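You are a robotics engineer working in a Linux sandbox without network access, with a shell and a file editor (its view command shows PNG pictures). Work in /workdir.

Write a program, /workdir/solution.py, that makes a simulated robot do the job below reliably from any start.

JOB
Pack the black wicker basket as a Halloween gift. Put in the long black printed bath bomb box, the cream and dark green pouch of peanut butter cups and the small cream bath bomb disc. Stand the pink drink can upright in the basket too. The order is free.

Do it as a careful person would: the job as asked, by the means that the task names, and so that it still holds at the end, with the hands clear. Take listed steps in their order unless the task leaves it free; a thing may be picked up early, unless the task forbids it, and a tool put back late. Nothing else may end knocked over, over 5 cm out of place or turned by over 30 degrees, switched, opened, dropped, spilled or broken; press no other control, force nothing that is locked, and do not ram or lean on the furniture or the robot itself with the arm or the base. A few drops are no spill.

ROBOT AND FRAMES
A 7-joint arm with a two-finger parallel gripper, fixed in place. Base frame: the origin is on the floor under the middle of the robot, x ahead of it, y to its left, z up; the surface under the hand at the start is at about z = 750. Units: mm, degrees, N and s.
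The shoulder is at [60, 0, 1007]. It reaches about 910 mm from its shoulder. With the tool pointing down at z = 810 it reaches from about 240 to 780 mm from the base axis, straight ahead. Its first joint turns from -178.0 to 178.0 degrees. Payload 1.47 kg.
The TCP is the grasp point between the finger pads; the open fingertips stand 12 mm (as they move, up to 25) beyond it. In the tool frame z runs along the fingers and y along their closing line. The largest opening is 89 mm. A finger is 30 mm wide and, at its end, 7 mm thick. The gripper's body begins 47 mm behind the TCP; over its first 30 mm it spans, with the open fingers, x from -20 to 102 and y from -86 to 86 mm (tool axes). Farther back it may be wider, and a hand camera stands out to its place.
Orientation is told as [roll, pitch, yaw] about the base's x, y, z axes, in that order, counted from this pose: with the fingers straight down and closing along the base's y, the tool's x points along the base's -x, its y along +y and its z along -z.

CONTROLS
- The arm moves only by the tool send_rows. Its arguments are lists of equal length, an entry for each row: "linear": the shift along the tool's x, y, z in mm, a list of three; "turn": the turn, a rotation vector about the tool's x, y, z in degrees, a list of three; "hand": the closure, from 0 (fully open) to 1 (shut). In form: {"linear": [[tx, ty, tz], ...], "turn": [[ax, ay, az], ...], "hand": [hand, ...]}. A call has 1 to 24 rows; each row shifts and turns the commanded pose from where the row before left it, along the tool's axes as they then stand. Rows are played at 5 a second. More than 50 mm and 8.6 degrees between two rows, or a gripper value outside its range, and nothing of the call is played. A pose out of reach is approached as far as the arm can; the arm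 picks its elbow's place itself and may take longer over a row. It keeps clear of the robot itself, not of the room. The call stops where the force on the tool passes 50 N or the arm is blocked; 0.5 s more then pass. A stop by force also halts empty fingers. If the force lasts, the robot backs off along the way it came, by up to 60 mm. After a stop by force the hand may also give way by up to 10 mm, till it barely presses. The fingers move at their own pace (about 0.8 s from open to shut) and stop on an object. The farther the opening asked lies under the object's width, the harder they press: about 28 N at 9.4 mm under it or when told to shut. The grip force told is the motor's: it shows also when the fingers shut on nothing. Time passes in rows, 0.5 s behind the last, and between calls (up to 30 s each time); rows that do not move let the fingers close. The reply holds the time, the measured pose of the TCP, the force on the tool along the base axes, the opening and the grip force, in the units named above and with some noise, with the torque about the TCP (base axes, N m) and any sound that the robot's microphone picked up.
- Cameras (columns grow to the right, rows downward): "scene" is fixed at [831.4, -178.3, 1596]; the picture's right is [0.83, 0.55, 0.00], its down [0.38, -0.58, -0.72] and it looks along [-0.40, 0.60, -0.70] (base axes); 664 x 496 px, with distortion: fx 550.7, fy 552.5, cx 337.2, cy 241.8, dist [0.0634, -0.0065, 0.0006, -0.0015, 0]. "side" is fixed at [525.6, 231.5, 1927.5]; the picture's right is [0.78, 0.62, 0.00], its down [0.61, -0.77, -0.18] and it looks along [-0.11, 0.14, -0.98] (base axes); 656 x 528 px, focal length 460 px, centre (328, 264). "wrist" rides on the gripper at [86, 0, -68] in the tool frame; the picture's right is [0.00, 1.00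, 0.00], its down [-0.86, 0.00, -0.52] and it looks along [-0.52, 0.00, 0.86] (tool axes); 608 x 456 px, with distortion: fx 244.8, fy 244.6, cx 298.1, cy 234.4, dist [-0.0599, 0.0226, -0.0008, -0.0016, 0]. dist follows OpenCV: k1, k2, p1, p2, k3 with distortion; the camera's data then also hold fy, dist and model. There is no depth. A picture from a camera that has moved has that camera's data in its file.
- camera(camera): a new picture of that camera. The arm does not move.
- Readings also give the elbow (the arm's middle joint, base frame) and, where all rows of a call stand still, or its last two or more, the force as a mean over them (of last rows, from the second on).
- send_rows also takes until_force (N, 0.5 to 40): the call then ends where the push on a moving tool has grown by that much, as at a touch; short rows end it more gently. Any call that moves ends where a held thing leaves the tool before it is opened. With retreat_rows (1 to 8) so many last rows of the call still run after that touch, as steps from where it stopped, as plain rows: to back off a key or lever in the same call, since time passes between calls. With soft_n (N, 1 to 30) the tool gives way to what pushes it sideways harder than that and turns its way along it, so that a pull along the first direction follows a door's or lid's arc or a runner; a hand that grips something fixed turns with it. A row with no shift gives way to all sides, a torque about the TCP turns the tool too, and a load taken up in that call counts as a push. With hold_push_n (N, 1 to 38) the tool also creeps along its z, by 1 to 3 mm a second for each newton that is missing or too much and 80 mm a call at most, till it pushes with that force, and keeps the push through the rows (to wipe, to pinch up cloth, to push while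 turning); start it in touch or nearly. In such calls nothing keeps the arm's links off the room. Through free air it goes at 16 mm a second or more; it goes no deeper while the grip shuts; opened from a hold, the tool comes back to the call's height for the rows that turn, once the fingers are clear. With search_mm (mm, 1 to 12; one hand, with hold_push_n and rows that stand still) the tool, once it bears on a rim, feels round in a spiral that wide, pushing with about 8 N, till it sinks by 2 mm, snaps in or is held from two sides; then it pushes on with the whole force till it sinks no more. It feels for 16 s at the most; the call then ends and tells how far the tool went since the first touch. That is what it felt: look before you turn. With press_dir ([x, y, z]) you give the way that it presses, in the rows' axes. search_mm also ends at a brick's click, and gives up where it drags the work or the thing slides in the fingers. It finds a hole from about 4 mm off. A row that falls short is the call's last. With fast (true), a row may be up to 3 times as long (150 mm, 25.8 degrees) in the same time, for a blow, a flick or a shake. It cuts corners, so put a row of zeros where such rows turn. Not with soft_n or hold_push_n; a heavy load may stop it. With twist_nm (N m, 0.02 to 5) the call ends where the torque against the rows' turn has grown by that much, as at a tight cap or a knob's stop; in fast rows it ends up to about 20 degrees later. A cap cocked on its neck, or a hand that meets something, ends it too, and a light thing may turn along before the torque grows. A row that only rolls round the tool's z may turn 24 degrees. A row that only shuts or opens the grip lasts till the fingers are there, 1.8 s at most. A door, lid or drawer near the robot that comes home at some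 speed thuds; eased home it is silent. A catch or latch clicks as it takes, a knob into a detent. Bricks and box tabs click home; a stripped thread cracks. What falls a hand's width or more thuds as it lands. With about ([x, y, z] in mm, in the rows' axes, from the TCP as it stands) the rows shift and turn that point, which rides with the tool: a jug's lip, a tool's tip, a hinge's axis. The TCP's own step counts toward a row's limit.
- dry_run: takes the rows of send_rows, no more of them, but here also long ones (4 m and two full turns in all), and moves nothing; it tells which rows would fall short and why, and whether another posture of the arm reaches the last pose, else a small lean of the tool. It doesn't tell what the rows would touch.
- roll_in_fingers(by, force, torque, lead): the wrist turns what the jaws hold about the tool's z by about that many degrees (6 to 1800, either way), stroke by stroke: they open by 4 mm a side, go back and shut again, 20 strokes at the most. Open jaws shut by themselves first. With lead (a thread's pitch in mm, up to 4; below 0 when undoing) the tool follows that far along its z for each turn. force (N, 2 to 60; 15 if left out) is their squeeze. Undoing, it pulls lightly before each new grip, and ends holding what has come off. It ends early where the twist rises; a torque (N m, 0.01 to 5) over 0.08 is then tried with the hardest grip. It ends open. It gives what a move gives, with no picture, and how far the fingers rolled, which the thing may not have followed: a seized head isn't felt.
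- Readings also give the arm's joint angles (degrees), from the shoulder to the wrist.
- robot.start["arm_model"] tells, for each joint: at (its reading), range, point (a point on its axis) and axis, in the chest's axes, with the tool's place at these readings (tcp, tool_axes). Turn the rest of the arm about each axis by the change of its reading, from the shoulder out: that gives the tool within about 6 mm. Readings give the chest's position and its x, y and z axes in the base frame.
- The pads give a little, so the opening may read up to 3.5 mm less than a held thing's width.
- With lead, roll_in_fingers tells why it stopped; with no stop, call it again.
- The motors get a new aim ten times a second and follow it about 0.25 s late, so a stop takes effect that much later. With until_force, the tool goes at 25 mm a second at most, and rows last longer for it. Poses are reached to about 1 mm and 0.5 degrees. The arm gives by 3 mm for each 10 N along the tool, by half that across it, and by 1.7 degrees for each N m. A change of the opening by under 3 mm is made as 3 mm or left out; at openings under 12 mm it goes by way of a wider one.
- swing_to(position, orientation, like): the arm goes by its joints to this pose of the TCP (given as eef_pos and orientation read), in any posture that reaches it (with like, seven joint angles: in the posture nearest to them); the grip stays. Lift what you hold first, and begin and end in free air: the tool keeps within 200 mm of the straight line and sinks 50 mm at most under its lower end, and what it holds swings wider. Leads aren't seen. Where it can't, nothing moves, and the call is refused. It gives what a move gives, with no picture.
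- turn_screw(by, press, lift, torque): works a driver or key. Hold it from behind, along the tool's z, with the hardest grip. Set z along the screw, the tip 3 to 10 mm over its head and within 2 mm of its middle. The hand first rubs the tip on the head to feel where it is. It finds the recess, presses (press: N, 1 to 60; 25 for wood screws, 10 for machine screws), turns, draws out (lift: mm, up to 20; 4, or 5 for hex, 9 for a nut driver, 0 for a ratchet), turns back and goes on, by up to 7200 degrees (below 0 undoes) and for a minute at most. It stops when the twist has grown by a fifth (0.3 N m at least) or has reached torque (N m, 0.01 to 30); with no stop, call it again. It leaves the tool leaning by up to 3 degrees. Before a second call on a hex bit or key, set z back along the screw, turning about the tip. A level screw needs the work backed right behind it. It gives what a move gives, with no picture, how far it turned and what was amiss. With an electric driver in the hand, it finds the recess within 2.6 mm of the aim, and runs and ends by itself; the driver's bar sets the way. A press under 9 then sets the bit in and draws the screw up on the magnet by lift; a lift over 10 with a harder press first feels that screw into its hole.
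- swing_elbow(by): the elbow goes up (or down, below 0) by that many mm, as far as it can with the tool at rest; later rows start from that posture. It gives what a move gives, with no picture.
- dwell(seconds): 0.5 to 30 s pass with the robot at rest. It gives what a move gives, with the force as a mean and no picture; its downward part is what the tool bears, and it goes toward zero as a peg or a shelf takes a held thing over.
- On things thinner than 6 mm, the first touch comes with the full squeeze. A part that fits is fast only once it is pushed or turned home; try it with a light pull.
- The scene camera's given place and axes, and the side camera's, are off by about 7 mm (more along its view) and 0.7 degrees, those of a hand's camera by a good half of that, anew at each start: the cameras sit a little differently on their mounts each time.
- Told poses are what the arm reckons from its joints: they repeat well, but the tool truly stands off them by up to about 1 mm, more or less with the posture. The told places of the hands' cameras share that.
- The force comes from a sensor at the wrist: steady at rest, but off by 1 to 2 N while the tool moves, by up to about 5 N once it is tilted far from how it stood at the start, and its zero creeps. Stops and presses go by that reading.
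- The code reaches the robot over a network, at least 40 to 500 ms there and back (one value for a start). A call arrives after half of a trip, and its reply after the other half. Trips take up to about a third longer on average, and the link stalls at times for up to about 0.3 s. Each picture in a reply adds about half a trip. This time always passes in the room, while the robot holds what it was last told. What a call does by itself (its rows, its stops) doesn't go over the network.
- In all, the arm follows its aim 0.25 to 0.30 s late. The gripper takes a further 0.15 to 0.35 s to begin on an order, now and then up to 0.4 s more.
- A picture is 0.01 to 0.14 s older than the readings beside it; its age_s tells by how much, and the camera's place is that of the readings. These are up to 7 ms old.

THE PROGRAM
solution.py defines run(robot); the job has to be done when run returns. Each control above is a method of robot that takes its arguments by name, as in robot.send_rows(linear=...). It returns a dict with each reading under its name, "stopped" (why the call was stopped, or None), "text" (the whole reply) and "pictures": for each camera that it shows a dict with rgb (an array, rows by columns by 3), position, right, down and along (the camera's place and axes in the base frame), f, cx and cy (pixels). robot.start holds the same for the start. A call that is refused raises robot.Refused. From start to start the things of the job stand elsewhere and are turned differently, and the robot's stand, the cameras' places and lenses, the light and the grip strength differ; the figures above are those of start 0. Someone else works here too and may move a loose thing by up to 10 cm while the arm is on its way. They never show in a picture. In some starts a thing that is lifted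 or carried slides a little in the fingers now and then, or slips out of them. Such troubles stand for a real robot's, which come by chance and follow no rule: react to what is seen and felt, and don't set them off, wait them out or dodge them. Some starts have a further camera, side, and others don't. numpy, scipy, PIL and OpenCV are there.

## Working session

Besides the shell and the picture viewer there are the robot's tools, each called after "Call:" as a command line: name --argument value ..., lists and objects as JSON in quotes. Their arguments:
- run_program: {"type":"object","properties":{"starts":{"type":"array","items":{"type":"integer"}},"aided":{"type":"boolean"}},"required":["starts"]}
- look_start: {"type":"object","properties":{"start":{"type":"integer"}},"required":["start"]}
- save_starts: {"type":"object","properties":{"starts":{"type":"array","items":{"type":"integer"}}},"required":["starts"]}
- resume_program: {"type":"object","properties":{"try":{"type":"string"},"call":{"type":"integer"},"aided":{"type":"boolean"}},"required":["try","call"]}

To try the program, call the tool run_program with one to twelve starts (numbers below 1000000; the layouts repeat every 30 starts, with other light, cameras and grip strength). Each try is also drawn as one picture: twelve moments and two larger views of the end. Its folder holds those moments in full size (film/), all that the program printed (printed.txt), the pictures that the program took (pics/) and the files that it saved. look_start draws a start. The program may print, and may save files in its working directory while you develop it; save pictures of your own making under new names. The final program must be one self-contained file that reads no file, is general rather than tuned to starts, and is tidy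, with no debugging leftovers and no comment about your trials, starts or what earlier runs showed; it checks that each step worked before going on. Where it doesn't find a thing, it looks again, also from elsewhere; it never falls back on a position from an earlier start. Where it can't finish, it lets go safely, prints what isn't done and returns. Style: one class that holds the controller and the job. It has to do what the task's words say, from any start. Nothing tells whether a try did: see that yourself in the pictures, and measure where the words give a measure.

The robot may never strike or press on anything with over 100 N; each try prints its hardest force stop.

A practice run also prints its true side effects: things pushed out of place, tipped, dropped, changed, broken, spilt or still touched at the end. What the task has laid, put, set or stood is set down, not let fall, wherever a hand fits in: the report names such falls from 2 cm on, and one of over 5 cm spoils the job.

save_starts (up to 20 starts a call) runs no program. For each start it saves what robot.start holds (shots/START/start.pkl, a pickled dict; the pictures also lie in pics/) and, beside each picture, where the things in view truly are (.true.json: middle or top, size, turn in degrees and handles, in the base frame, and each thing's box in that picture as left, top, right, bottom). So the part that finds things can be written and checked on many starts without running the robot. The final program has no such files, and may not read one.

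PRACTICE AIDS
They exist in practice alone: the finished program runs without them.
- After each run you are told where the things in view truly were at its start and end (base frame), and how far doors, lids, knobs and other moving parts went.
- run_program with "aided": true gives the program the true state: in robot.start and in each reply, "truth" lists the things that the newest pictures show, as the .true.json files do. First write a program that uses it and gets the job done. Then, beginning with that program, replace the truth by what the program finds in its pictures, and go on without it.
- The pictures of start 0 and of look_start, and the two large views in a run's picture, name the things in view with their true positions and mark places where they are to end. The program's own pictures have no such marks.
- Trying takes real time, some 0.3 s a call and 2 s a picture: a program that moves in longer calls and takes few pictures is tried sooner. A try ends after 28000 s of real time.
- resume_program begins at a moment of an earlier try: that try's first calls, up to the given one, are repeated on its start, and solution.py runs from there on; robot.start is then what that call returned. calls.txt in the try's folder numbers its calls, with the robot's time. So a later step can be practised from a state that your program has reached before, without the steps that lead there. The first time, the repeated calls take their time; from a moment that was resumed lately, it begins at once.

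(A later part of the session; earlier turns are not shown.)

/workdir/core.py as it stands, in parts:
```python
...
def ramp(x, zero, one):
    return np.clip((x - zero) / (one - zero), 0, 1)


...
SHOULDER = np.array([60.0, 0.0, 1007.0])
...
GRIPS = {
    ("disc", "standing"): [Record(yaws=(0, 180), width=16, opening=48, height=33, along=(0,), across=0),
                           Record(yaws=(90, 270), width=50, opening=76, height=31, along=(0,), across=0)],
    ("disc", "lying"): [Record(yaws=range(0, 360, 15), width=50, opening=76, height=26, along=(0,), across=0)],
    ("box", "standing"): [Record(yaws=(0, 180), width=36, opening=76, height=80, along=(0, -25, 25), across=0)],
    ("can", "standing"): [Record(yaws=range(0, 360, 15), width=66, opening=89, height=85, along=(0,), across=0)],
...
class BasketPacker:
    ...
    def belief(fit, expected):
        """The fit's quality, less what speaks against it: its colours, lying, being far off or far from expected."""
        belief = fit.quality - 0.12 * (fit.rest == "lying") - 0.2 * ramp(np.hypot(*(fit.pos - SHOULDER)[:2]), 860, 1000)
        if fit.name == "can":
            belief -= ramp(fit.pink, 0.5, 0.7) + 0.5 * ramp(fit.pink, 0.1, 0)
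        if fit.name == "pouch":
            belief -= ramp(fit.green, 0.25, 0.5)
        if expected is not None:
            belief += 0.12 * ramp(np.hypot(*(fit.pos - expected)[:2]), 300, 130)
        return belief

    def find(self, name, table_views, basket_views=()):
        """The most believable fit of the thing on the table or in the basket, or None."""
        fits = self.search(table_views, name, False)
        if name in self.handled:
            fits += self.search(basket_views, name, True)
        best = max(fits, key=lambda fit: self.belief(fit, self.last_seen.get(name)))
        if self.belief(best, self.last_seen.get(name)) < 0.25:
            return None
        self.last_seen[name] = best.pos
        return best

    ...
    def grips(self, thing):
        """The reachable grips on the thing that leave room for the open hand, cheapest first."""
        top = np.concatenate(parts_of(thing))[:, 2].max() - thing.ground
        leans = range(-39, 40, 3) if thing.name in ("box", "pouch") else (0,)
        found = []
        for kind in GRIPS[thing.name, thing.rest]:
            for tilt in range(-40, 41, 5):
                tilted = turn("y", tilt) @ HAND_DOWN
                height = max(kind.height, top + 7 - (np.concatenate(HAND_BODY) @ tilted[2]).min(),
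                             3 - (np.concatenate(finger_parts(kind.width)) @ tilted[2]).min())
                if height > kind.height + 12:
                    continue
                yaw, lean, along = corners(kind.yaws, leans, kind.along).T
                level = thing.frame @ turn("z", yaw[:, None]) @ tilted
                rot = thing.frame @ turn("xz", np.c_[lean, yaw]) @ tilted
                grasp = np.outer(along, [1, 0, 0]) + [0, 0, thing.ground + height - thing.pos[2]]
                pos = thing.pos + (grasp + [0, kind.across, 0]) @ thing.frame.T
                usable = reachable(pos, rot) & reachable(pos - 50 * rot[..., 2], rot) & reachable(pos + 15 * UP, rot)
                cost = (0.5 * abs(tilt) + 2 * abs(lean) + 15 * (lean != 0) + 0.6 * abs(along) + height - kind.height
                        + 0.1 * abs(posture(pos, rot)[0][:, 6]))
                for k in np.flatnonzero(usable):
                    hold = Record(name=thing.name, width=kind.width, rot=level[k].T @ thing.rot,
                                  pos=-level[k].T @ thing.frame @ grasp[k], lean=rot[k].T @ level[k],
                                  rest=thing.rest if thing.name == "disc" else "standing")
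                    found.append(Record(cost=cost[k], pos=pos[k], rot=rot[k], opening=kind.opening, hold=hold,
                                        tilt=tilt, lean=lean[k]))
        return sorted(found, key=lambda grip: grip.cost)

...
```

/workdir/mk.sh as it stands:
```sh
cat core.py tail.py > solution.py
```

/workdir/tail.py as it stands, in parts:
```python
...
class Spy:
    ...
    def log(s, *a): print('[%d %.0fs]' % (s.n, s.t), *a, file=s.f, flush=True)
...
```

```bash
cd /workdir && sed -n 780,1070p core.py; cat tail.py
```

```text
            hand = np.unique(self.room_cells(self.hand_skin(self.release_opening(hold)) @ rot.T + pos))
            cost = (0.2 * np.linalg.norm(shifts, axis=1) + squeeze(rooms[moves + own].min(axis=1), wanted)
                    + squeeze(to_claims[moves + np.unique(own % MAP_X.size)].min(axis=1) + 1, 14))
            kept = np.argsort(cost)[:500]
            tool = pos + shifts[kept], np.tile(rot, (len(kept), 1, 1))
            cost = (cost[kept] + squeeze(rooms[moves[kept] + hand].min(axis=1), 0.65 * wanted)
                    + np.where(reachable(*tool), 0.1 * abs(posture(*tool)[0][:, 6]), np.inf))
            if np.isfinite(cost).any():
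                shift = shifts[kept[cost.argmin()]]
                found.append(Record(cost=cost.min(), pos=pos + shift, rot=rot,
                                    thing=placed(name, hold.rest, target.pos + shift, target.yaw, inside)))
        return sorted(found, key=lambda place: place.cost)[:4]

    @staticmethod
    def release_opening(hold):
        return min(max(hold.width + 14, 30), FULL_OPENING)

    def carry(self, pos, rot, hold, place):
        """The cheapest way up, across and down from a tool pose to a place; None if there is none."""
        load = self.skins[hold.name] @ hold.rot.T + hold.pos
        gap = CARRY_GAP + 12 * (hold.name == "pouch")
        lowest = max(pos[2], place.pos[2] + gap + (RIM_HEIGHT + 8 if place.thing.inside else 20))
        best = Record(cost=np.inf)
        for long_way in (False, True):
            for extra in range(0, 130, 16):
                cost = 0.15 * extra + 20 * long_way
                if cost >= best.cost:
                    break
                up, down = upward(pos, rot, lowest + extra), backward(upward(place.pos, place.rot, lowest + extra))
                over = across((up[0][-1], rot), (down[0][0], place.rot), long_way)
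                whole = joined(up, over, down)
                if not reachable(*whole).all() or np.abs(np.diff(posture(*whole)[0], axis=0)).max() > 40:
                    break
                cost += (squeeze(self.room(swept(load, over) - gap * UP), 30)
                         + squeeze(self.room(swept(load, down)), 8)
                         + squeeze(self.room(swept(np.r_[load, load @ hold.lean.T], up)[min(2, len(up[0]) - 1):]) + 2, 14))
                if cost < best.cost:
                    cost += squeeze(self.arm_room(whole, hold.width), 8)
                if cost < best.cost:
                    best = Record(cost=cost, up=up, over=over, down=down, place=place)
        return best

    def plan_carry(self, pos, rot, hold, places, limit=np.inf):
        best = None
        for place in places:
            if place.cost >= limit - 10:
                break
            carry = self.carry(pos, rot, hold, place)
            if place.cost + carry.cost < limit:
                best, limit = carry, place.cost + carry.cost
                best.cost = limit
        return best

    def plan(self, thing, inside=True):
        """The cheapest grip on the thing with which it can also be carried and set down."""
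        self.map_room(thing.name)
        best, limit, places = None, np.inf, {}
        for grip in self.grips(thing):
            if grip.cost >= limit - 20:
                break
            grip.room = self.arm_room(self.approach(grip.pos, grip.rot), grip.opening)
            cost = grip.cost + squeeze(grip.room, 24)
            if cost >= limit - 20:
                continue
            kind = (grip.hold.width, *np.round(grip.hold.pos), *np.round(grip.hold.rot[:, 2], 2))
            if kind not in places:
                places[kind] = grip.hold, self.places(grip.hold, inside)
            carry = self.plan_carry(grip.pos, grip.rot, grip.hold, places[kind][1], limit - cost)
            if carry:
                best, limit = grip, cost + carry.cost
                best.total, best.carry, best.pick, best.inside = limit, carry, cost, inside
        return best

    def choose(self):
        """The next thing to pack and its grip; a neighbour that hems it in goes first."""
        first, *others = [self.things[name] for name in SLOTS if name in self.things and not self.packed(name)]
        grip = self.plan(first)
        for other in sorted(others, key=lambda thing: np.linalg.norm(thing.pos - first.pos)):
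            if grip is None or (grip.room < 16 and np.linalg.norm(other.pos - first.pos) < 170):
                other_grip = self.plan(other)
                if other_grip:
                    return other, other_grip
        if grip is None:
            raise Setback(f"there is no way to grip and carry the {TITLES[first.name]}")
        return first, grip

    # ------------------------------------------------------------ moving

    def note(self, reply):
        self.reply = reply
        self.pos = np.array(reply["eef_pos"], float)
        self.rot = turn("xyz", reply["orientation"]) @ HAND_DOWN
        self.opening = float(np.clip(reply["opening"], 0, FULL_OPENING))
        return reply

    def follow(self, path, step=40, **guard):
        """Move through the path's poses; returns why the move was stopped, or None."""
        rows, pos, rot = [], self.pos, self.rot
        for goal, goal_rot in zip(*path):
            swing = Rotation.from_matrix(rot.T @ goal_rot).as_rotvec(degrees=True)
            count = int(np.ceil(max(np.linalg.norm(goal - pos) / step, np.linalg.norm(swing) / 8) - 1e-6))
            for k in range(count):
                axes = rot @ Rotation.from_rotvec(swing * k / count, degrees=True).as_matrix()
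                rows.append(((axes.T @ (goal - pos) / count).tolist(), (swing / count).tolist()))
            pos, rot = goal, goal_rot
        for first in range(0, len(rows), 24):
            linear, turns = map(list, zip(*rows[first:first + 24]))
            self.note(self.robot.send_rows(linear=linear, turn=turns, hand=[self.closure] * len(linear), **guard))
            if self.reply["stopped"]:
                return self.reply["stopped"]
        if np.linalg.norm(self.pos - pos) > 8:
            raise Setback("the arm fell short of a pose")
        return None

    def travel(self, path, **options):
        """Follow a path on which nothing should be touched or lost."""
        stop = self.follow(path, **options)
        if stop:
            raise Setback(stop)

    def swing(self, pos, rot):
        """Bring the empty hand to a pose high above the table."""
        if self.pos[2] < TRAVEL_Z - 10:
            self.travel(upward(self.pos, self.rot, TRAVEL_Z))
        angles = Rotation.from_matrix(rot @ HAND_DOWN).as_euler("xyz", degrees=True)
        try:
            self.note(self.robot.swing_to(position=pos.tolist(), orientation=angles.tolist(),
                                          like=posture(pos, rot)[0].tolist()))
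        except self.robot.Refused:
            ways = [across((self.pos, self.rot), (pos, rot), long_way) for long_way in (False, True)]
            self.travel(min(ways, key=lambda way: np.abs(posture(*way)[0][:, 6]).max()))
        if self.reply["stopped"]:
            raise Setback(self.reply["stopped"])

    def open_to(self, opening):
        self.closure = 1 - opening / FULL_OPENING
        self.note(self.robot.send_rows(linear=[[0, 0, 0]], turn=[[0, 0, 0]], hand=[self.closure]))

    def load(self):
        """The downward force on the resting tool."""
        return -self.note(self.robot.dwell(seconds=0.6))["mean force"][2]

    # ------------------------------------------------------------ the job

    def holding(self):
        return self.held is not None and self.opening > 0.5 and abs(self.opening - self.held.width) < 7

    def recheck(self, thing):
        """The thing's pose as the hand's camera sees it now, provided that it is still about there."""
        fit = self.refit([self.look()], thing)
        along, sideways, _ = thing.frame.T @ (fit.pos - thing.pos)
        is_long = thing.name in ("box", "pouch")
        if (abs(along) > (35 if is_long else 14) or abs(sideways) > 14 or fit.bare > 0.3
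                or abs(fit.yaw - thing.yaw) > (12 if is_long else 25)):
            raise Setback(f"the {TITLES[thing.name]} is not where it was")
        xy = thing.pos + thing.frame @ [0 if is_long else along, sideways, 0]
        return placed(thing.name, thing.rest, xy, fit.yaw, thing.inside)

    def pick_up(self, thing, grip):
        """Come down on the thing, looking on the way, and close the fingers on it."""
        path = self.approach(grip.pos, grip.rot)
        self.swing(path[0][0], grip.rot)
        self.open_to(grip.opening)
        self.travel(part_of(path, 0, -4))
        seen = self.recheck(thing)
        spin = seen.frame @ thing.frame.T
        path = self.approach(seen.pos + spin @ (grip.pos - thing.pos), spin @ grip.rot)
        try:
            self.travel(part_of(path, -5, -2), until_force=5)
            self.recheck(seen)
            self.travel(part_of(path, -2, None), until_force=5)
            if self.rate([self.evidence(self.look(), seen.name, seen.inside)], seen).bare > 0.35:
                raise Setback(f"the {TITLES[thing.name]} is not between the fingers")
            self.held = grip.hold
            self.handled.add(thing.name)
            del self.things[thing.name]
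            self.open_to(0)
            if not self.holding():
                self.open_to(grip.opening)
                self.held = None
                raise Setback(f"the fingers did not close on the {TITLES[thing.name]}")
        except Setback:
            self.follow(([path[0][-5]], [path[1][-5]]), step=15)
            raise

    def put_down(self, inside):
        """Carry the held thing into the basket or to a free spot on the table, and let go of it there."""
        hold, title = self.held, TITLES[self.held.name]
        carry = self.plan_carry(self.pos, self.rot, hold, self.places(hold, inside))
        if carry is None:
            raise Setback(f"there is no way to set the {title} down")
        place = carry.place
        self.travel(part_of(carry.up, 0, 4), step=13)
        self.travel(joined(part_of(carry.up, 4, None), carry.over))
        hanging = self.load()
        if not self.holding():
            raise Setback(f"the {title} has left the fingers")
        if inside:
            basket = self.refit([self.look()], self.basket)
            if np.linalg.norm(basket.pos - self.basket.pos) > 18 or abs(basket.yaw - self.basket.yaw) > 12:
                raise Setback("the basket is not where it was")
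        self.lower(carry)
        self.release(hold, hanging)
        self.things[hold.name], self.last_seen[hold.name] = place.thing, place.thing.pos

    def lower(self, carry):
        """Lower the held thing till it rests. A touch that comes early counts only if it comes again."""
        place, touch = carry.place, np.inf
        high = carry.down[0][:, 2] > place.pos[2] + 40
        stop = self.follow((carry.down[0][high], carry.down[1][high]), until_force=5)
        for _ in range(6):
            if stop and "left the tool" in stop:
                raise Setback(stop)
            below = carry.down[0][:, 2] < self.pos[2] - 5
            stop = self.follow(joined((carry.down[0][below], carry.down[1][below]),
                                      ([place.pos - 10 * UP], [place.rot])), step=3, until_force=3)
            if self.pos[2] < place.pos[2] + 4 or abs(self.pos[2] - touch) < 2.5:
                break
            touch = self.pos[2]
        if self.pos[2] > place.pos[2] + 42 or not self.holding():
            raise Setback(f"the {TITLES[self.held.name]} did not come to rest where it should")

    def release(self, hold, hanging):
        """Open and rise; if the pouch's weight still hangs on the fingers, lower it again and open wider."""
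        pos, rot = self.pos, self.rot
        for wider in (0, 25, 50):
            self.open_to(min(self.release_opening(hold) + wider, FULL_OPENING))
            self.held = None
            self.follow(upward(pos, rot, pos[2] + 65), step=10)
            if hold.name != "pouch" or self.load() < hanging - 1.1:
                return
            self.follow(([pos], [rot]), until_force=5)

    def recover(self):
        """After a setback: stand what is still in the hand on the table, and open the hand."""
        if self.held:
            self.load()
            self.last_seen[self.held.name] = self.pos
            if self.holding():
                try:
                    self.put_down(inside=False)
                except (Setback, self.robot.Refused):
                    if self.holding():
                        self.follow(([self.pos * [1, 1, 0] + TABLE_Z * UP], [self.rot]), until_force=4)
                        self.open_to(self.release_opening(self.held))
            self.held = None
        if self.pos[2] < TRAVEL_Z - 10:
            self.follow(upward(self.pos, self.rot, TRAVEL_Z), step=20)
        self.open_to(FULL_OPENING)

    def pack_found(self):
        """Pack every thing whose place is known, checking the basket after each."""
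        while not all(self.packed(name) for name in self.things):
            thing, grip = self.choose()
            self.map_room(thing.name)
            self.pick_up(thing, grip)
            self.put_down(grip.inside)
            known = list(self.things)
            self.inspect()
            for name in known:
                if name not in self.things:
                    raise Setback(f"the {TITLES[name]} is not seen where it was put")

    def pack(self):
        self.map_table([self.make_view(picture) for picture in self.robot.start["pictures"].values()])
        for attempt in range(8):
            try:
                self.survey((0, 8, -8)[attempt % 3])
                self.pack_found()
                missing = [TITLES[name] for name in SLOTS if name not in self.things]
                if not missing:
                    print("The basket is packed.")
                    return
                raise Setback("not found: " + ", ".join(missing))
            except (Setback, self.robot.Refused) as setback:
                print(f"Looking again ({setback}).")
                try:
                    self.recover()
                except (Setback, self.robot.Refused):
                    continue
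        print("Not packed:", ", ".join(TITLES[name] for name in SLOTS if not self.packed(name)))


def run(robot):
    BasketPacker(robot).pack()


# ================= development logging (not part of the final program)
import pickle, time, traceback
np.set_printoptions(precision=1, suppress=True, linewidth=220)
TRUE = dict(disc='bath bomb disc', can='drink can', box='black bath bomb box', pouch='pouch of peanut butter cups', basket='boo basket')
class Spy:
    def __init__(s, r):
        s.r = r; s.Refused = r.Refused; s.start = r.start; s.th = {}; s.f = open('log.txt', 'w'); s.n = 0; s.t = 0; s.p = None; s.see(r.start); s.views = []
    def log(s, *a): print('[%d %.0fs]' % (s.n, s.t), *a, file=s.f, flush=True)
    def see(s, r):
        s.t = r.get('t', s.t); s.p = r.get('eef_pos', s.p)
        for t in r.get('truth', []):
            o = s.th.get(t['name'])
            if o and 'centre' in t and not any(w in t['name'] for w in ('tag', 'flap', 'wrapped', 'candy', 'spider')) and t['name'] != getattr(s, 'busy', None) and np.linalg.norm(np.subtract(o['centre'], t['centre'])) > 5:
                s.log('MOVED', t['name'], o['centre'], o.get('yaw'), '->', t['centre'], t.get('yaw'), t.get('tilt'), 'tcp', s.p)
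            s.th[t['name']] = t
    def __getattr__(s, k):
        if k == 'busy': raise AttributeError
        def f(**kw):
            s.n += 1
            r = getattr(s.r, k)(**kw); s.see(r)
            if r.get('stopped'): s.log('STOP', k, r['stopped'].replace('the force on the tool changed by as much as was asked', 'FORCE').split(';')[0][10:], r.get('eef_pos'), r.get('force'), 'open', r.get('opening'))
            if 'sound' in r or 'heard' in r.get('text', ''): s.log('SOUND', r.get('sound'))
            return r
        return f
class Dev(BasketPacker):
    def err(s, f):
        t = s.robot.th.get(TRUE[f.name]); o = '%s %s%s %s y%.0f q%.2f-%.2f bare%.2f px%d' % (f.name, f.rest[0], ' in' if f.inside else '', np.round(f.pos[:2]), f.yaw, f.fill, f.spill, f.bare, f.pixels)
        if f.name == 'can': o += ' pink%.2f' % f.pink
        if f.name == 'pouch': o += ' green%.2f' % f.green
        if t: o += ' ERR %s yaw %s tilt %s z %s' % ((f.pos[:2] - t['centre'][:2]) @ f.frame[:2, :2], None if 'yaw' not in t else round(wrap(f.yaw - t['yaw'], 180)), t.get('tilt'), t['centre'][2])
        return o
    def look(s):
        v = super().look(); s.robot.views.append(dict(n=s.robot.n, pos=s.pos, rot=s.rot, opening=s.opening, held=s.held, mount=s.mount, things=dict(s.things), basket=s.basket, truth=dict(s.robot.th), reply={k: v for k, v in s.reply.items() if k not in ('pictures', 'truth')}))
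        return v
    def search(s, views, name, inside):
        F = super().search(views, name, inside); s.cands = getattr(s, 'cands', []) + F; return F
    def find(s, name, *views):
        s.cands = []; e = s.last_seen.get(name); f = super().find(name, *views); C = sorted(s.cands, key=lambda c: -s.belief(c, e)); b = C[0]
        o = [c for c in C if c.rest != b.rest or np.linalg.norm(c.pos - b.pos) > 60][:1]
        s.robot.log('find' if f else 'NOTFOUND', s.err(b), 'belief %.2f' % s.belief(b, e), *['next %.2f %s %s' % (s.belief(c, e), c.rest, c.pos[:2]) for c in o]); return f
    def rate(s, clues, thing):
        f = super().rate(clues, thing)
        if traceback.extract_stack()[-2].name == 'pick_up': s.robot.log('last', s.err(f))
        return f
    def refine(s, clues, thing, steps=(8, 4, 2, 1)):
        f = super().refine(clues, thing, steps)
        if steps[0] != 8: s.robot.log('refit', len(clues), s.err(f), 'shift %.0f turn %.0f' % (np.linalg.norm(f.pos - thing.pos), f.yaw - thing.yaw))
        return f
    def choose(s):
        t0 = time.time(); s.robot.busy = None; t, g = super().choose()
        s.robot.log('PLAN', 'uv', (s.basket.frame.T @ (g.carry.place.thing.pos - s.basket.pos))[:2], t.name, t.rest, 'tilt', g.tilt, 'lean', g.lean, 'w', g.hold.width, 'room', g.room, 'cost %.0f %.0f' % (g.cost, g.total), 'j', np.round(posture(g.pos, g.rot)[0]), '%.0fs' % (time.time() - t0))
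        return t, g
    def state(s):
        o = 'tcp %s open %.1f gf %.0f j %s' % (s.pos, s.opening, s.reply['grasp_force'], np.round(s.reply['joint angles']))
        t = s.robot.th.get(getattr(s.robot, 'busy', None))
        if t: o += ' | at %s tilt %s' % (t['centre'], t.get('tilt'))
        if t and s.held: o += ' slide %s' % (s.rot.T @ (t['centre'] - s.pos) - s.held.pos)
        return o
    def load(s):
        v = super().load(); s.robot.log('load %.2f' % v, s.state()); return v
    def open_to(s, opening):
        if opening == 0 and getattr(s, 'aimed', None): s.robot.busy = TRUE[s.aimed]
        super().open_to(opening)
        if opening == 0 or s.held: s.robot.log('open_to', opening, s.state())
    def pick_up(s, thing, grip):
        s.aimed = thing.name; return super().pick_up(thing, grip)
def run(robot):
    spy = Spy(robot); d = Dev(spy); t0 = time.time()
    import builtins
    globals()['print'] = lambda *a, **k: builtins.print(*a, **k) if k else (spy.log('PRINT', *a), builtins.print(*[str(x)[:90] for x in a]))
    try: d.pack()
    except Exception: spy.log(traceback.format_exc()); builtins.print(traceback.format_exc()[-300:])
    spy.log('END real %.0f' % (time.time() - t0))
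    plain = lambda o: {k: plain(v) for k, v in o.items()} if isinstance(o, dict) else o
    pickle.dump(spy.views, open('views.pkl', 'wb'))
    if d.clutter is not None: cv2.imwrite('clutter.png', np.clip((d.clutter - 750) * .7, 0, 255).astype(np.uint8)[::-1])
```

```bash
cd /workdir && python - <<'E'
s=open('core.py').read()
old=s[s.index("        belief = fit.quality - 0.12 * (fit.rest"):s.index("    def find(self")]
new='''        near = 0 if expected is None else ramp(np.hypot(*(fit.pos - expected)[:2]), 300, 130)
        belief = fit.quality + 0.12 * near - 0.2 * ramp(np.hypot(*(fit.pos - SHOULDER)[:2]), 860, 1000)
        if fit.rest == "lying":
            belief -= 0.32 - 0.2 * near
        if fit.name == "can":
            belief -= ramp(fit.pink, 0.5, 0.7) + 0.5 * ramp(fit.pink, 0.1, 0)
        if fit.name == "pouch":
            belief -= ramp(fit.green, 0.25, 0.5)
        return belief

'''
s=s.replace(old,new)
s=s.replace("for kind in GRIPS[thing.name, thing.rest]:","for kind in GRIPS.get((thing.name, thing.rest), ()):")
open('core.py','w').write(s)
E
sh mk.sh; python -c "import solution"; ls runs
```

```text
003_start0
004_start1
004_start11
004_start12
004_start13
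004_start15
004_start2
004_start21
004_start29
004_start3
004_start5
004_start8
004_start9
005_start1
005_start14
005_start20
006_start1
006_start20
007_start0
007_start1
007_start15
007_start3
```

Call:
run_program --starts '[3,15,2,25]' --aided true

```text
start 3: the program ran to its end; ended at 326 s after 154 calls; force stops 0; side effects: none; picture: runs/008_start3/film.png
truly, at the start (base frame, mm): black bath bomb box middle [829.0, 120.0, 804.0], turned 1.0 degrees; boo basket middle [415.0, 80.0, 846.0], turned 90.0 degrees; pouch of peanut butter cups middle [606.0, -325.0, 847.0], turned 108.0 degrees; drink can middle [714.0, 397.0, 807.0], turned 4.0 degrees; basket top [415.0, 80.0, 756.0], turned 90.0 degrees; bath bomb disc middle [362.0, 546.0, 773.0], turned -9.0 degrees
truly, at the end (base frame, mm): black bath bomb box middle [398.0, 74.0, 810.0], turned 81.0 degrees; boo basket middle [415.0, 80.0, 846.0], turned 90.0 degrees; pouch of peanut butter cups middle [472.0, 11.0, 851.0]; drink can middle [473.0, 147.0, 813.0], turned -42.0 degrees; basket top [415.0, 80.0, 756.0], turned 90.0 degrees; bath bomb disc middle [350.0, 164.0, 779.0], turned 180.0 degrees; bath bomb box flap middle [418.0, 199.0, 809.0], turned to 0.0 degrees (shut 0.0, open 150.0)
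truly, parts that move: pumpkin lamp button slides from 0 (shut) to 2 (open) mm: -0 at the start, -0 to -0 on the way, -0 at the end; kitchen scale tare button slides from 0 (shut) to 2 (open) mm: -0 at the start, -0 to -0 on the way, -0 at the end; bath bomb box flap turns from 0 (shut) to 150 (open) degrees: 0 at the start, 0 to 0 on the way, 0 at the end; ink pad lid turns from 0 (shut) to 180 (open) degrees: 180 at the start, 180 to 180 on the way, 180 at the end
Looking again (stopped in row 6: the held thing left the tool; the commanded pose is now t
The basket is packed.

start 15: the program ran to its end; ended at 322 s after 154 calls; force stops 0; side effects: none; picture: runs/008_start15/film.png
truly, at the start (base frame, mm): black bath bomb box middle [576.0, -562.0, 804.0], turned -114.0 degrees; boo basket middle [279.0, -308.0, 846.0], turned 45.0 degrees; pouch of peanut butter cups middle [127.0, -750.0, 847.0], turned 95.0 degrees; drink can middle [467.0, 6.0, 807.0], turned 123.0 degrees; basket top [279.0, -308.0, 756.0], turned 45.0 degrees; bath bomb disc middle [414.0, -62.0, 773.0], turned -154.0 degrees
truly, at the end (base frame, mm): black bath bomb box middle [257.0, -281.0, 810.0], turned -153.0 degrees; boo basket middle [279.0, -308.0, 846.0], turned 45.0 degrees; pouch of peanut butter cups middle [279.0, -383.0, 845.0]; drink can middle [363.0, -298.0, 813.0], turned 58.0 degrees; basket top [279.0, -308.0, 756.0], turned 45.0 degrees; bath bomb disc middle [327.0, -197.0, 779.0], turned 45.0 degrees
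truly, parts that move: bath bomb box flap turns from 0 (shut) to 150 (open) degrees: 0 at the start, 0 to 0 on the way, -0 at the end; ink pad lid turns from 0 (shut) to 180 (open) degrees: 180 at the start, 180 to 180 on the way, 180 at the end; pumpkin lamp button slides from 0 (shut) to 2 (open) mm: -0 at the start, -0 to -0 on the way, -0 at the end
Looking again (stopped in row 6: the held thing left the tool; the commanded pose is now t
The basket is packed.

start 2: the program ran to its end; ended at 267 s after 116 calls; force stops 0; side effects: none; picture: runs/008_start2/film.png
truly, at the start (base frame, mm): black bath bomb box middle [578.0, 571.0, 804.0], turned -24.0 degrees; boo basket middle [449.0, 279.0, 846.0], turned 135.0 degrees; pouch of peanut butter cups middle [735.0, 137.0, 847.0], turned -53.0 degrees; drink can middle [185.0, 515.0, 807.0], turned 11.0 degrees; basket top [449.0, 279.0, 756.0], turned 135.0 degrees; bath bomb disc middle [158.0, 415.0, 773.0], turned 162.0 degrees
truly, at the end (base frame, mm): black bath bomb box middle [437.0, 262.0, 810.0], turned 126.0 degrees; boo basket middle [449.0, 279.0, 846.0], turned 135.0 degrees; pouch of peanut butter cups middle [523.0, 265.0, 851.0]; drink can middle [439.0, 365.0, 813.0], turned -20.0 degrees; basket top [449.0, 279.0, 756.0], turned 135.0 degrees; bath bomb disc middle [389.0, 256.0, 779.0], turned 121.0 degrees; bath bomb box flap middle [362.0, 365.0, 809.0], turned to 0.0 degrees (shut 0.0, open 150.0)
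truly, parts that move: bath bomb box flap turns from 0 (shut) to 150 (open) degrees: 0 at the start, 0 to 0 on the way, 0 at the end; ink pad lid turns from 0 (shut) to 180 (open) degrees: 180 at the start, 180 to 180 on the way, 180 at the end
The basket is packed.

start 25: the program ran to its end; ended at 271 s after 126 calls; force stops 0; side effects: none; picture: runs/008_start25/film.png
truly, at the start (base frame, mm): black bath bomb box middle [660.0, 538.0, 804.0], turned 30.0 degrees; boo basket middle [414.0, 315.0, 846.0], turned 135.0 degrees; pouch of peanut butter cups middle [707.0, 178.0, 847.0], turned 83.0 degrees; drink can middle [421.0, 742.0, 807.0], turned 102.0 degrees; basket top [414.0, 315.0, 756.0], turned 135.0 degrees; bath bomb disc middle [216.0, 512.0, 773.0], turned -39.0 degrees
truly, at the end (base frame, mm): black bath bomb box middle [397.0, 311.0, 810.0], turned 126.0 degrees; boo basket middle [414.0, 315.0, 846.0], turned 135.0 degrees; pouch of peanut butter cups middle [516.0, 329.0, 851.0]; drink can middle [407.0, 408.0, 813.0], turned 72.0 degrees; basket top [414.0, 315.0, 756.0], turned 135.0 degrees; bath bomb disc middle [306.0, 337.0, 779.0], turned -165.0 degrees; bath bomb box flap middle [323.0, 413.0, 809.0], turned to 0.0 degrees (shut 0.0, open 150.0)
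truly, parts that move: ink pad lid turns from 0 (shut) to 180 (open) degrees: 180 at the start, 180 to 180 on the way, 180 at the end; bath bomb box flap turns from 0 (shut) to 150 (open) degrees: 0 at the start, 0 to 0 on the way, 0 at the end
The basket is packed.
```

```bash
cd /workdir; cut -c1-230 runs/008_start15/log.txt
```

```text
[20 28s] find basket s [ 279. -307.] y45 q0.91-0.17 bare0.03 px168047 ERR [1.1 0.5] yaw 0 tilt 0 z 846.0 belief 0.74 next 0.06 standing [ 219.  -293.2]
[20 28s] find pouch s [ 124. -750.] y99 q0.77-0.14 bare0.07 px35384 green0.15 ERR [0.4 2.7] yaw 4 tilt 0 z 847.0 belief 0.63 next 0.23 standing [801.4 218.4]
[20 28s] find can s [465.   8.] y0 q0.86-0.28 bare0.03 px11492 pink0.24 ERR [-2.  2.] yaw 57 tilt 0 z 807.0 belief 0.58 next -0.35 standing [998. 112.]
[20 28s] find disc s [414. -61.] y28 q0.91-0.15 bare0.04 px1981 ERR [0.7 0.8] yaw 2 tilt 0 z 773.0 belief 0.76 next 0.01 standing [788.4 299.5]
[20 28s] find box s [ 578. -564.] y67 q0.65-0.00 bare0.13 px41854 ERR [-1.2 -2.5] yaw 1 tilt 0 z 804.0 belief 0.65 next 0.06 standing [ 957.3 -174. ]
[20 28s] PLAN uv [-64.7  53.3] can standing tilt 15 lean 0.0 w 66 room 69.0 cost 8 23 j [  1.  -6.   0. 154.  -1.  17.   2.] 5s
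[24 46s] refit 1 can s [469.   6.] y0 q0.93-0.23 bare0.01 px7045 pink0.15 ERR [2. 0.] yaw 57 tilt 0 z 807.0 shift 4 turn 0
[26 49s] refit 1 can s [467.   6.] y0 q0.74-0.34 bare0.01 px13194 pink0.18 ERR [0. 0.] yaw 57 tilt 0 z 807.0 shift 2 turn 0
[28 52s] last can s [469.   6.] y0 q0.42-0.35 bare0.03 px33692 pink0.27 ERR [2. 0.] yaw 57 tilt 0 z 807.0
[29 54s] open_to 0 tcp [469.2   5.7 834.7] open 66.0 gf 28 j [  1.  -5.   0. 154.  -2.  17.   2.] | at [468.0, 6.0, 807.0] tilt 0 slide [-1.3 -0.4 -0.1]
[32 62s] load 3.25 tcp [ 362.6 -297.6 1076.5] open 65.1 gf 26 j [-25. -23. -14. 125. -12.  64.  25.] | at [362.0, -296.0, 1048.0] tilt 0 slide [-1.8 -0.3  0.5]
[33 62s] refit 1 basket s [ 281. -308.] y225 q0.95-0.05 bare0.06 px44149 ERR [-2.1  1.5] yaw 0 tilt 0 z 846.0 shift 2 turn 0
[35 75s] STOP send_rows  row 18: FORCE [363.9, -299.4, 841.9] [-0.4, 0.1, -2.0] open 65.1
[36 76s] open_to 80 tcp [ 363.9 -299.4  841.9] open 79.6 gf 0 j [-26.  -3. -18. 149. -15.  21.  29.] | at [363.0, -298.0, 813.0] tilt 0 slide [-1.9 -0.   0.9]
[43 90s] refit 2 basket s [ 279. -307.] y225 q0.87-0.19 bare0.06 px95830 ERR [-1.1 -0.5] yaw 0 tilt 0 z 846.0 shift 0 turn 0
[43 90s] refit 2 can s in [ 365. -299.] y300 q0.88-0.03 bare0.00 px3699 pink0.25 ERR [1.7 1.4] yaw 62 tilt 0 z 813.0 shift 2 turn 0
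[43 90s] PLAN uv [-110.5  -45.2] disc standing tilt -10 lean 0.0 w 16 room 33.0 cost 8 45 j [ -7.   5.  -0. 144.  -9.  39. -28.] 2s
[47 98s] refit 1 disc s [415. -60.] y23 q0.90-0.16 bare0.04 px1501 ERR [1.6 1. ] yaw -3 tilt 0 z 773.0 shift 1 turn -5
[49 101s] refit 1 disc s [415. -60.] y23 q0.87-0.13 bare0.05 px2459 ERR [1.6 1. ] yaw -3 tilt 0 z 773.0 shift 0 turn 0
[51 104s] last disc s [415. -60.] y23 q0.62-0.19 bare0.09 px5281 ERR [1.6 1. ] yaw -3 tilt 0 z 773.0
[52 106s] open_to 0 tcp [414.6 -60.4 783.1] open 16.1 gf 28 j [ -6.   6.  -2. 144.  -8.  39. -24.] | at [414.0, -61.0, 773.0] tilt 0 slide [-0.7  0.3  0.7]
[56 117s] load -0.22 tcp [ 326.3 -196.6 1024.3] open 16.1 gf 29 j [-38. -30.  -4. 136.   8.  74.  91.] | at [326.0, -196.0, 1011.0] tilt 2 slide [0.4 0.6 3.8]
[57 117s] refit 1 basket s [ 277. -310.] y225 q0.83-0.19 bare0.08 px87829 ERR [ 2.9 -0.5] yaw 0 tilt 0 z 846.0 shift 4 turn 0
[59 129s] STOP send_rows  row 17: FORCE [326.4, -198.3, 793.0] [0.4, -0.4, 1.4] open 16.1
[60 130s] STOP send_rows  row 2: FORCE [326.3, -198.2, 793.0] [0.0, -0.1, 0.9] open 16.1
[61 132s] open_to 30 tcp [ 326.2 -198.2  793. ] open 29.9 gf 0 j [-33.  -6.  -7. 157.  20.  29.  78.] | at [327.0, -197.0, 779.0] tilt 0 slide [-0.6  0.3  4.7]
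[68 145s] refit 2 basket s [ 279. -307.] y225 q0.86-0.19 bare0.06 px96018 ERR [-1.1 -0.5] yaw 0 tilt 0 z 846.0 shift 0 turn 0
[68 145s] refit 2 can s in [ 365. -299.] y300 q0.89-0.02 bare0.00 px3703 pink0.24 ERR [1.7 1.4] yaw 62 tilt 0 z 813.0 shift 2 turn 0
[68 145s] refit 2 disc s in [ 328. -197.] y225 q0.91-0.00 bare0.00 px670 ERR [-1.1  0.9] yaw 0 tilt 0 z 779.0 shift 3 turn 0
[68 145s] PLAN uv [ -2.8 -33.1] box standing tilt 20 lean -6.0 w 36 room 98.0 cost 45 98 j [-43.  65.  -0.  43. -19.  61.  79.] 5s
[72 159s] refit 1 box s [ 576. -566.] y66 q0.77-0.03 bare0.04 px22419 ERR [-4.2 -1.6] yaw 0 tilt 0 z 804.0 shift 3 turn -1
[74 162s] refit 1 box s [ 576. -563.] y66 q0.83-0.04 bare0.02 px34788 ERR [-1.2 -0.5] yaw 0 tilt 0 z 804.0 shift 1 turn 0
[76 164s] last box s [ 577. -564.] y66 q0.81-0.04 bare0.01 px59448 ERR [-1.2 -1.5] yaw 0 tilt 0 z 804.0
[77 167s] open_to 0 tcp [ 577.3 -563.5  830.5] open 35.2 gf 25 j [-42.  66.  -3.  43. -16.  61.  79.] | at [580.0, -564.0, 805.0] tilt 6 slide [-0.5  0.  -0.6]
[80 175s] load 0.09 tcp [ 258.4 -282.1 1024. ] open 35.2 gf 25 j [-38. -21.  -4. 129. -20.  81. 116.] | at [259.0, -282.0, 999.0] tilt 1 slide [-0.1 -0.3 -1.1]
[81 175s] refit 1 basket s [ 278. -308.] y225 q0.93-0.17 bare0.17 px28077 ERR [ 0.9 -0.5] yaw 0 tilt 0 z 846.0 shift 2 turn 0
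[83 186s] STOP send_rows  row 19: FORCE [258.4, -282.4, 835.0] [-0.5, -0.1, 0.6] open 35.2
[84 187s] open_to 50 tcp [ 257.6 -281.8  835.4] open 49.7 gf 0 j [-40.  -6.  -6. 148. -27.  48. 128.] | at [257.0, -281.0, 810.0] tilt 0 slide [ 0.4  1.  -0.5]
[91 201s] refit 2 basket s [ 279. -307.] y225 q0.87-0.19 bare0.05 px95586 ERR [-1.1 -0.5] yaw 0 tilt 0 z 846.0 shift 0 turn 0
[91 201s] refit 2 can s in [ 365. -298.] y300 q0.84-0.03 bare0.00 px3692 pink0.23 ERR [1.3 1.6] yaw 62 tilt 0 z 813.0 shift 2 turn 0
[91 201s] refit 2 disc s in [ 328. -197.] y230 q0.76-0.00 bare0.00 px503 ERR [-0.5  1. ] yaw 5 tilt 0 z 779.0 shift 3 turn 5
[91 201s] refit 2 box s in [ 256. -285.] y386 q0.74-0.10 bare0.00 px7224 ERR [-2.5 -3. ] yaw -1 tilt 0 z 810.0 shift 4 turn -1
[91 201s] PLAN uv [66. 49.] pouch standing tilt 15 lean 0.0 w 2 room 98.0 cost 8 26 j [-87.  53.  -0.  49.   2.  63.  -6.] 1s
[95 207s] refit 1 pouch s [ 125. -753.] y99 q0.86-0.16 bare0.07 px7135 green0.06 ERR [-2.6  2.7] yaw 4 tilt 0 z 847.0 shift 3 turn 0
[97 211s] refit 1 pouch s [ 125. -754.] y99 q0.81-0.14 bare0.10 px11175 green0.06 ERR [-3.6  2.7] yaw 4 tilt 0 z 847.0 shift 4 turn 0
[99 214s] last pouch s [ 124. -750.] y99 q0.73-0.18 bare0.14 px19421 green0.04 ERR [0.4 2.7] yaw 4 tilt 0 z 847.0
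[100 216s] open_to 0 tcp [ 109.8 -752.1  928.1] open 1.6 gf 25 j [-85.  53.  -4.  49.   6.  63.  -8.] | at [120.0, -752.0, 846.0] tilt None slide [ 0.9 -9.8  1.9]
[101 218s] STOP send_rows  row 6: the held thing left the tool [109.6, -740.6, 996.7] [-0.4, -0.2, 0.6] open 0.0
[101 218s] PRINT Looking again (stopped in row 6: the held thing left the tool; the commanded pose is now the measured one).
[102 219s] load -0.26 tcp [ 109.6 -740.7  996.6] open 0.0 gf 23 j [-85.  51.  -4.  42.   5.  73.  -7.] | at [114.0, -753.0, 845.0] tilt None slide [-6.  -2.2 72. ]
[124 249s] find basket s [ 279. -307.] y45 q0.84-0.18 bare0.03 px181406 ERR [0.9 0.8] yaw 0 tilt 0 z 846.0 belief 0.78 next 0.15 standing [ 216.5 -299. ]
[128 260s] refit 2 basket s [ 279. -307.] y225 q0.87-0.19 bare0.05 px95743 ERR [-0.9 -0.8] yaw 0 tilt 0 z 846.0 shift 0 turn 0
[128 260s] refit 2 can s in [ 365. -299.] y300 q0.85-0.03 bare0.00 px3696 pink0.23 ERR [1.4 1.2] yaw 62 tilt 0 z 813.0 shift 2 turn 0
[128 260s] refit 2 disc s in [ 328. -197.] y230 q0.75-0.00 bare0.00 px515 ERR [-0.9  0.6] yaw 5 tilt 0 z 779.0 shift 3 turn 5
[128 260s] refit 2 box s in [ 255. -285.] y386 q0.75-0.11 bare0.00 px7199 ERR [-3.6 -2.7] yaw -1 tilt 0 z 810.0 shift 5 turn -1
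[128 260s] find pouch s [ 115. -751.] y92 q0.81-0.27 bare0.05 px21489 green0.16 ERR [ 2.3 -1.4] yaw None tilt None z 845.0 belief 0.67 next 0.05 lying [838.7 254.9]
[128 260s] PLAN uv [66. 49.] pouch standing tilt 15 lean 0.0 w 2 room 98.0 cost 8 25 j [-87.  52.  -0.  50.  -0.  63.   1.] 1s
[132 271s] refit 1 pouch s [ 109. -755.] y95 q0.82-0.43 bare0.09 px7185 green0.05 ERR [-1.6  4.7] yaw None tilt None z 845.0 shift 7 turn 2
[134 274s] refit 1 pouch s [ 107. -754.] y95 q0.73-0.38 bare0.14 px10866 green0.04 ERR [-0.5  6.6] yaw None tilt None z 845.0 shift 4 turn 1
[136 277s] last pouch s [ 109. -751.] y95 q0.69-0.38 bare0.16 px19387 green0.02 ERR [2.5 4.5] yaw None tilt None z 845.0
[137 279s] open_to 0 tcp [  95.3 -751.8  927.5] open 1.6 gf 25 j [-86.  52.  -3.  50.   3.  62.  -3.] | at [109.0, -754.0, 846.0] tilt None slide [  2.8 -13.5   1.8]
[141 289s] load 2.11 tcp [ 267.2 -388.1 1180.9] open 1.6 gf 25 j [-78.  -3.   8.  86.  16.  99. -96.] | at [273.0, -384.0, 1071.0] tilt None slide [-0.8 -1.2 30.2]
[142 289s] refit 1 basket s [ 280. -305.] y225 q0.89-0.16 bare0.04 px26130 ERR [-2.9 -0.8] yaw 0 tilt 0 z 846.0 shift 2 turn 0
[144 302s] STOP send_rows  row 16: FORCE [267.9, -388.8, 946.9] [0.2, -0.6, 0.5] open 1.6
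[146 305s] open_to 30 tcp [ 266.5 -387.6  923.8] open 29.9 gf 0 j [ -74.   -2.    5.  127.   18.   58. -106.] | at [278.0, -395.0, 845.0] tilt None slide [ 7.2 11.9  0.1]
[148 309s] load -0.34 tcp [ 266.4 -388.   989. ] open 29.9 gf 0 j [ -73.   -6.    4.  120.   16.   68. -103.] | at [279.0, -383.0, 845.0] tilt None
[154 322s] refit 2 basket s [ 279. -307.] y225 q0.74-0.19 bare0.05 px95866 ERR [-0.9 -0.8] yaw 0 tilt 0 z 846.0 shift 0 turn 0
[154 322s] refit 2 can s in [ 366. -300.] y300 q0.75-0.04 bare0.00 px3698 pink0.18 ERR [3.4 1.2] yaw 62 tilt 0 z 813.0 shift 4 turn 0
[154 322s] refit 2 disc s in [ 328. -197.] y230 q0.75-0.00 bare0.00 px509 ERR [-0.9  0.6] yaw 5 tilt 0 z 779.0 shift 3 turn 5
[154 322s] refit 2 box s in [ 254. -284.] y387 q0.71-0.03 bare0.00 px7203 ERR [-3.6 -1.6] yaw 0 tilt 0 z 810.0 shift 4 turn -0
[154 322s] refit 2 pouch s in [ 276. -382.] y201 q0.57-0.31 bare0.02 px10107 green0.02 ERR [ 2.4 -2.2] yaw None tilt None z 845.0 shift 11 turn -6
[154 322s] PRINT The basket is packed.
[154 322s] END real 569
```

View /workdir/runs/008_start15/film.png

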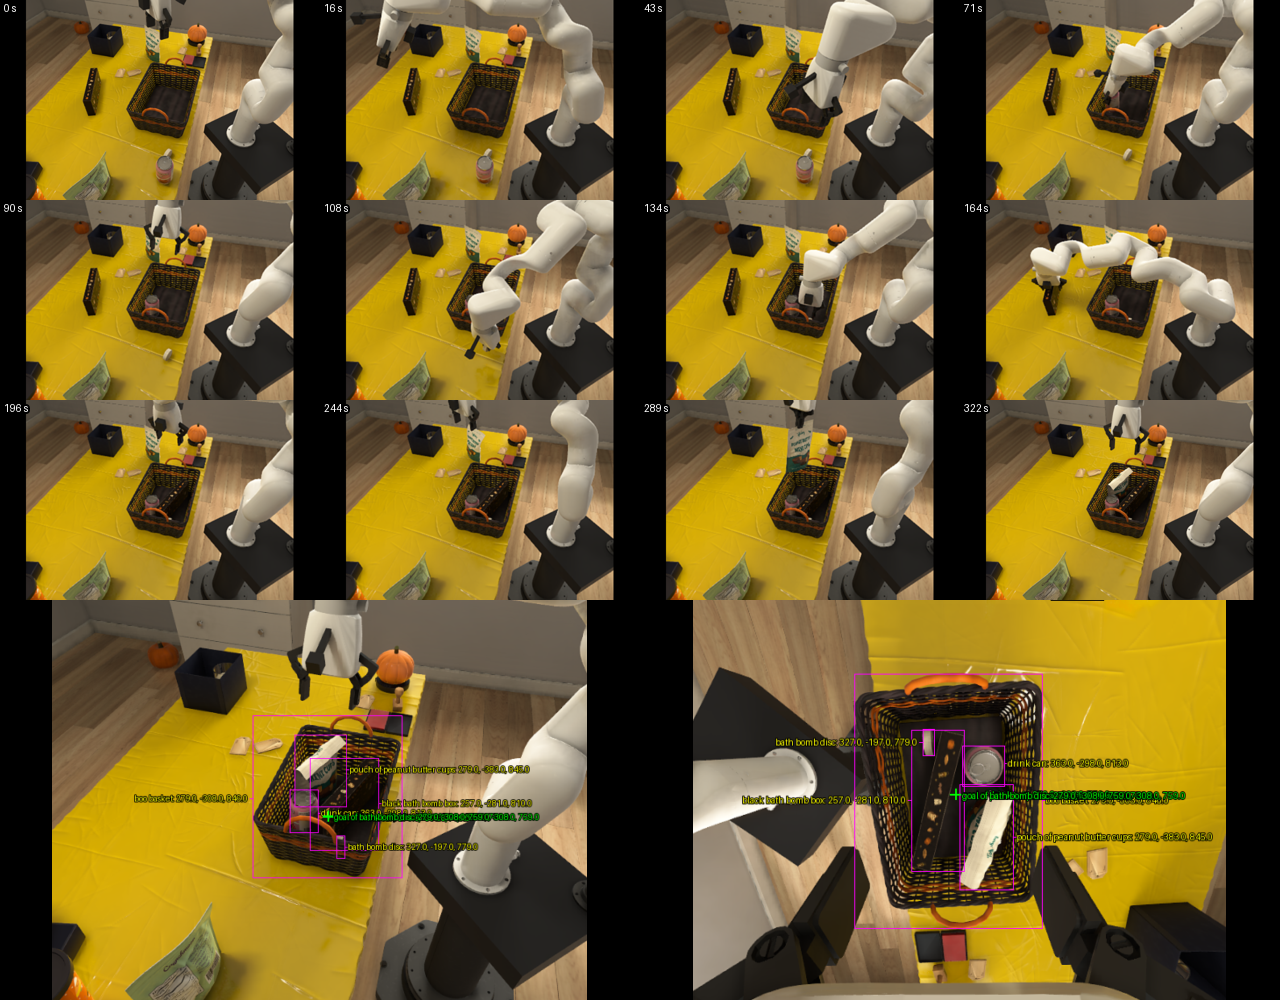

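```bash
cd /workdir && cat > key.sh <<'E'
for d in "$@"; do echo "== $d"; grep -E "MOVED|PRINT|NOTFOUND|SOUND|left the|Error|Trace|PLAN|END" $d/log.txt | cut -c1-170; done
E
sh key.sh runs/008_start3 runs/008_start2 runs/008_start25; grep -E "open_to|load|STOP" runs/008_start3/log.txt | cut -c1-200 | tail -22
```

```text
== runs/008_start3
[20 28s] PLAN uv [-84.9 -60. ] disc standing tilt -10 lean 0.0 w 16 room 53.0 cost 15 27 j [ 64.  40.   0.  92. -13.  46. -96.] 6s
[30 56s] STOP send_rows  row 6: the held thing left the tool [360.0, 546.4, 854.9] [0.1, -0.2, 0.2] open 0.0
[30 56s] PRINT Looking again (stopped in row 6: the held thing left the tool; the commanded pose is now the measured one).
[57 101s] PLAN uv [-84.9 -60. ] disc standing tilt -10 lean 0.0 w 16 room 53.0 cost 15 27 j [ 64.  40.   0.  92. -13.  46. -98.] 2s
[82 164s] PLAN uv [  4. -15.] box standing tilt 20 lean 0.0 w 36 room 98.0 cost 11 55 j [ 9. 59.  0. 56. -4. 45. 11.] 2s
[105 217s] PLAN uv [-68.  63.] can standing tilt 20 lean 0.0 w 66 room 98.0 cost 10 56 j [31. 54.  0. 64. -1. 42.  2.] 2s
[129 268s] PLAN uv [66. 49.] pouch standing tilt 0 lean 0.0 w 2 room 98.0 cost 4 20 j [-32.  33.  -0.  79.  -0.  69.  39.] 1s
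[154 326s] PRINT The basket is packed.
[154 326s] END real 551
== runs/008_start2
[20 26s] PLAN uv [-67.5  56.2] can standing tilt 15 lean 0.0 w 66 room 58.0 cost 8 41 j [ 77.  14.   0. 129.  -1.  22.   2.] 16s
[43 91s] PLAN uv [-25.7 -56.8] disc standing tilt -10 lean 0.0 w 50 room 34.0 cost 5 29 j [ 77.  16.   0. 128.   1.  45.   4.] 2s
[66 145s] PLAN uv [  5.7 -19. ] box standing tilt 20 lean -9.0 w 36 room 59.0 cost 52 110 j [ 52.  66.   0.  42. -20.  60.  86.] 5s
[91 207s] PLAN uv [63.2 51.8] pouch standing tilt 10 lean 0.0 w 2 room 93.0 cost 11 33 j [15. 48.  0. 54. -9. 73. 64.] 0s
[116 267s] PRINT The basket is packed.
[116 267s] END real 476
== runs/008_start25
[20 29s] PLAN uv [-90.7 -59.3] disc standing tilt -10 lean 0.0 w 16 room 42.0 cost 11 27 j [ 76.  30.   0. 108. -12.  47. -56.] 4s
[44 93s] PLAN uv [-11.3 -13.3] box standing tilt 25 lean 0.0 w 36 room 98.0 cost 15 67 j [43. 66.  0. 45. -8. 45. 18.] 2s
[68 147s] PLAN uv [-70.3  64.6] can standing tilt 30 lean 0.0 w 66 room 98.0 cost 22 125 j [64. 66.  0. 46. -3. 38.  6.] 1s
[91 195s] PLAN uv [63.2 51.8] pouch standing tilt 0 lean 0.0 w 2 room 49.0 cost 7 26 j [ 16.  40.   0.  66.   0.  74. -70.] 1s
[126 271s] PRINT The basket is packed.
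[126 271s] END real 518
[29 53s] open_to 0 tcp [360.5 546.3 782.1] open 16.0 gf 28 j [ 63.  40.   1.  92. -14.  46. -97.] | at [362.0, 546.0, 774.0] tilt 0 slide [-1.8 -0.1 -1.1]
[30 56s] STOP send_rows  row 6: the held thing left the tool [360.0, 546.4, 854.9] [0.1, -0.2, 0.2] open 0.0
[31 57s] load -0.15 tcp [360.2 546.5 855. ] open 0.0 gf 23 j [ 62.  34.   3.  90. -14.  54. -99.] | at [362.0, 548.0, 773.0] tilt 0 slide [10.9  1.8 71.7]
[66 123s] open_to 0 tcp [360.6 547.8 783.2] open 16.0 gf 28 j [ 63.  40.   1.  92. -14.  46. -98.] | at [362.0, 548.0, 774.0] tilt 0 slide [-1.4  0.4 -0.1]
[70 135s] load 0.53 tcp [ 352.3  163.  1023.6] open 16.0 gf 28 j [ 46. -22. -17. 127.  -1.  82.  31.] | at [351.0, 163.0, 1010.0] tilt 1 slide [-0.6  0.   4.3]
[73 148s] STOP send_rows  row 18: FORCE [351.7, 164.1, 793.2] [0.0, 0.1, 0.5] open 16.0
[74 149s] STOP send_rows  row 2: FORCE [352.0, 164.1, 793.2] [0.0, 0.4, 0.4] open 16.0
[75 150s] open_to 30 tcp [351.9 164.1 793.1] open 30.1 gf 0 j [ 45.   0. -18. 148.   7.  41.  22.] | at [350.0, 164.0, 779.0] tilt 0 slide [-1.1  0.1  4.9]
[91 181s] open_to 0 tcp [827.5 118.5 830.7] open 35.3 gf 28 j [10. 59. -2. 56. -2. 45. 10.] | at [829.0, 119.0, 804.0] tilt 0 slide [ 1.2 -0.5  1.2]
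[94 190s] load 2.06 tcp [ 397.5   75.4 1022.9] open 35.3 gf 28 j [  0. -30.   0. 138.  21.  70. -88.] | at [398.0, 77.0, 996.0] tilt 0 slide [1.2 0.1 1.4]
[97 200s] STOP send_rows  row 18: FORCE [397.3, 73.6, 837.7] [-1.6, 0.3, -1.6] open 35.3
[98 201s] open_to 50 tcp [397.3  73.6 837.7] open 50.4 gf 0 j [   5.  -12.   -1.  156.   33.   37. -103.] | at [398.0, 74.0, 810.0] tilt 0 slide [0.  0.6 1.8]
[114 234s] open_to 0 tcp [715.8 397.5 835.6] open 65.2 gf 28 j [31. 55.  1. 62. -2. 42.  2.] | at [714.0, 397.0, 807.0] tilt 0 slide [-2.1 -0.5  0.4]
[117 242s] load 2.49 tcp [ 476.4  145.7 1029.2] open 65.2 gf 28 j [ 29. -19.  -4. 131. -18.  54.  49.] | at [475.0, 146.0, 1001.0] tilt 0 slide [-1.6 -0.1  0.2]
[120 253s] STOP send_rows  row 17: FORCE [476.2, 146.1, 847.5] [1.1, -0.6, 1.3] open 65.2
[121 254s] STOP send_rows  row 3: FORCE [475.4, 146.0, 847.5] [-0.6, 0.0, -0.2] open 65.2
[122 255s] open_to 80 tcp [475.5 146.  847.6] open 79.6 gf 0 j [ 24.  -2.  -3. 146. -32.  22.  64.] | at [473.0, 147.0, 813.0] tilt 0 slide [-4.9 -0.3  5.8]
[138 284s] open_to 0 tcp [ 589.4 -332.1  928.4] open 1.6 gf 24 j [-31.  33.  -1.  78.   1.  69.  36.] | at [600.0, -327.0, 845.0] tilt None slide [ -0.8 -11.9   2.9]
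[142 295s] load 1.97 tcp [ 459.8   11.9 1180.6] open 1.6 gf 25 j [-14. -12.  13.  94.   3.  98. -73.] | at [457.0, 9.0, 1082.0] tilt None slide [-3.6 -2.3 18.1]
[145 308s] STOP send_rows  row 20: FORCE [460.7, 12.4, 937.6] [0.1, 0.4, 0.5] open 1.6
[146 310s] open_to 30 tcp [460.6  12.5 936.5] open 30.1 gf 0 j [-15. -11.  16. 134.   4.  57. -73.] | at [467.0, 13.0, 852.0] tilt None slide [2.2 6.2 4. ]
[148 314s] load -0.01 tcp [ 461.2   12.  1002.3] open 30.1 gf 0 j [-14. -15.  15. 126.   4.  68. -74.] | at [472.0, 11.0, 851.0] tilt None
```

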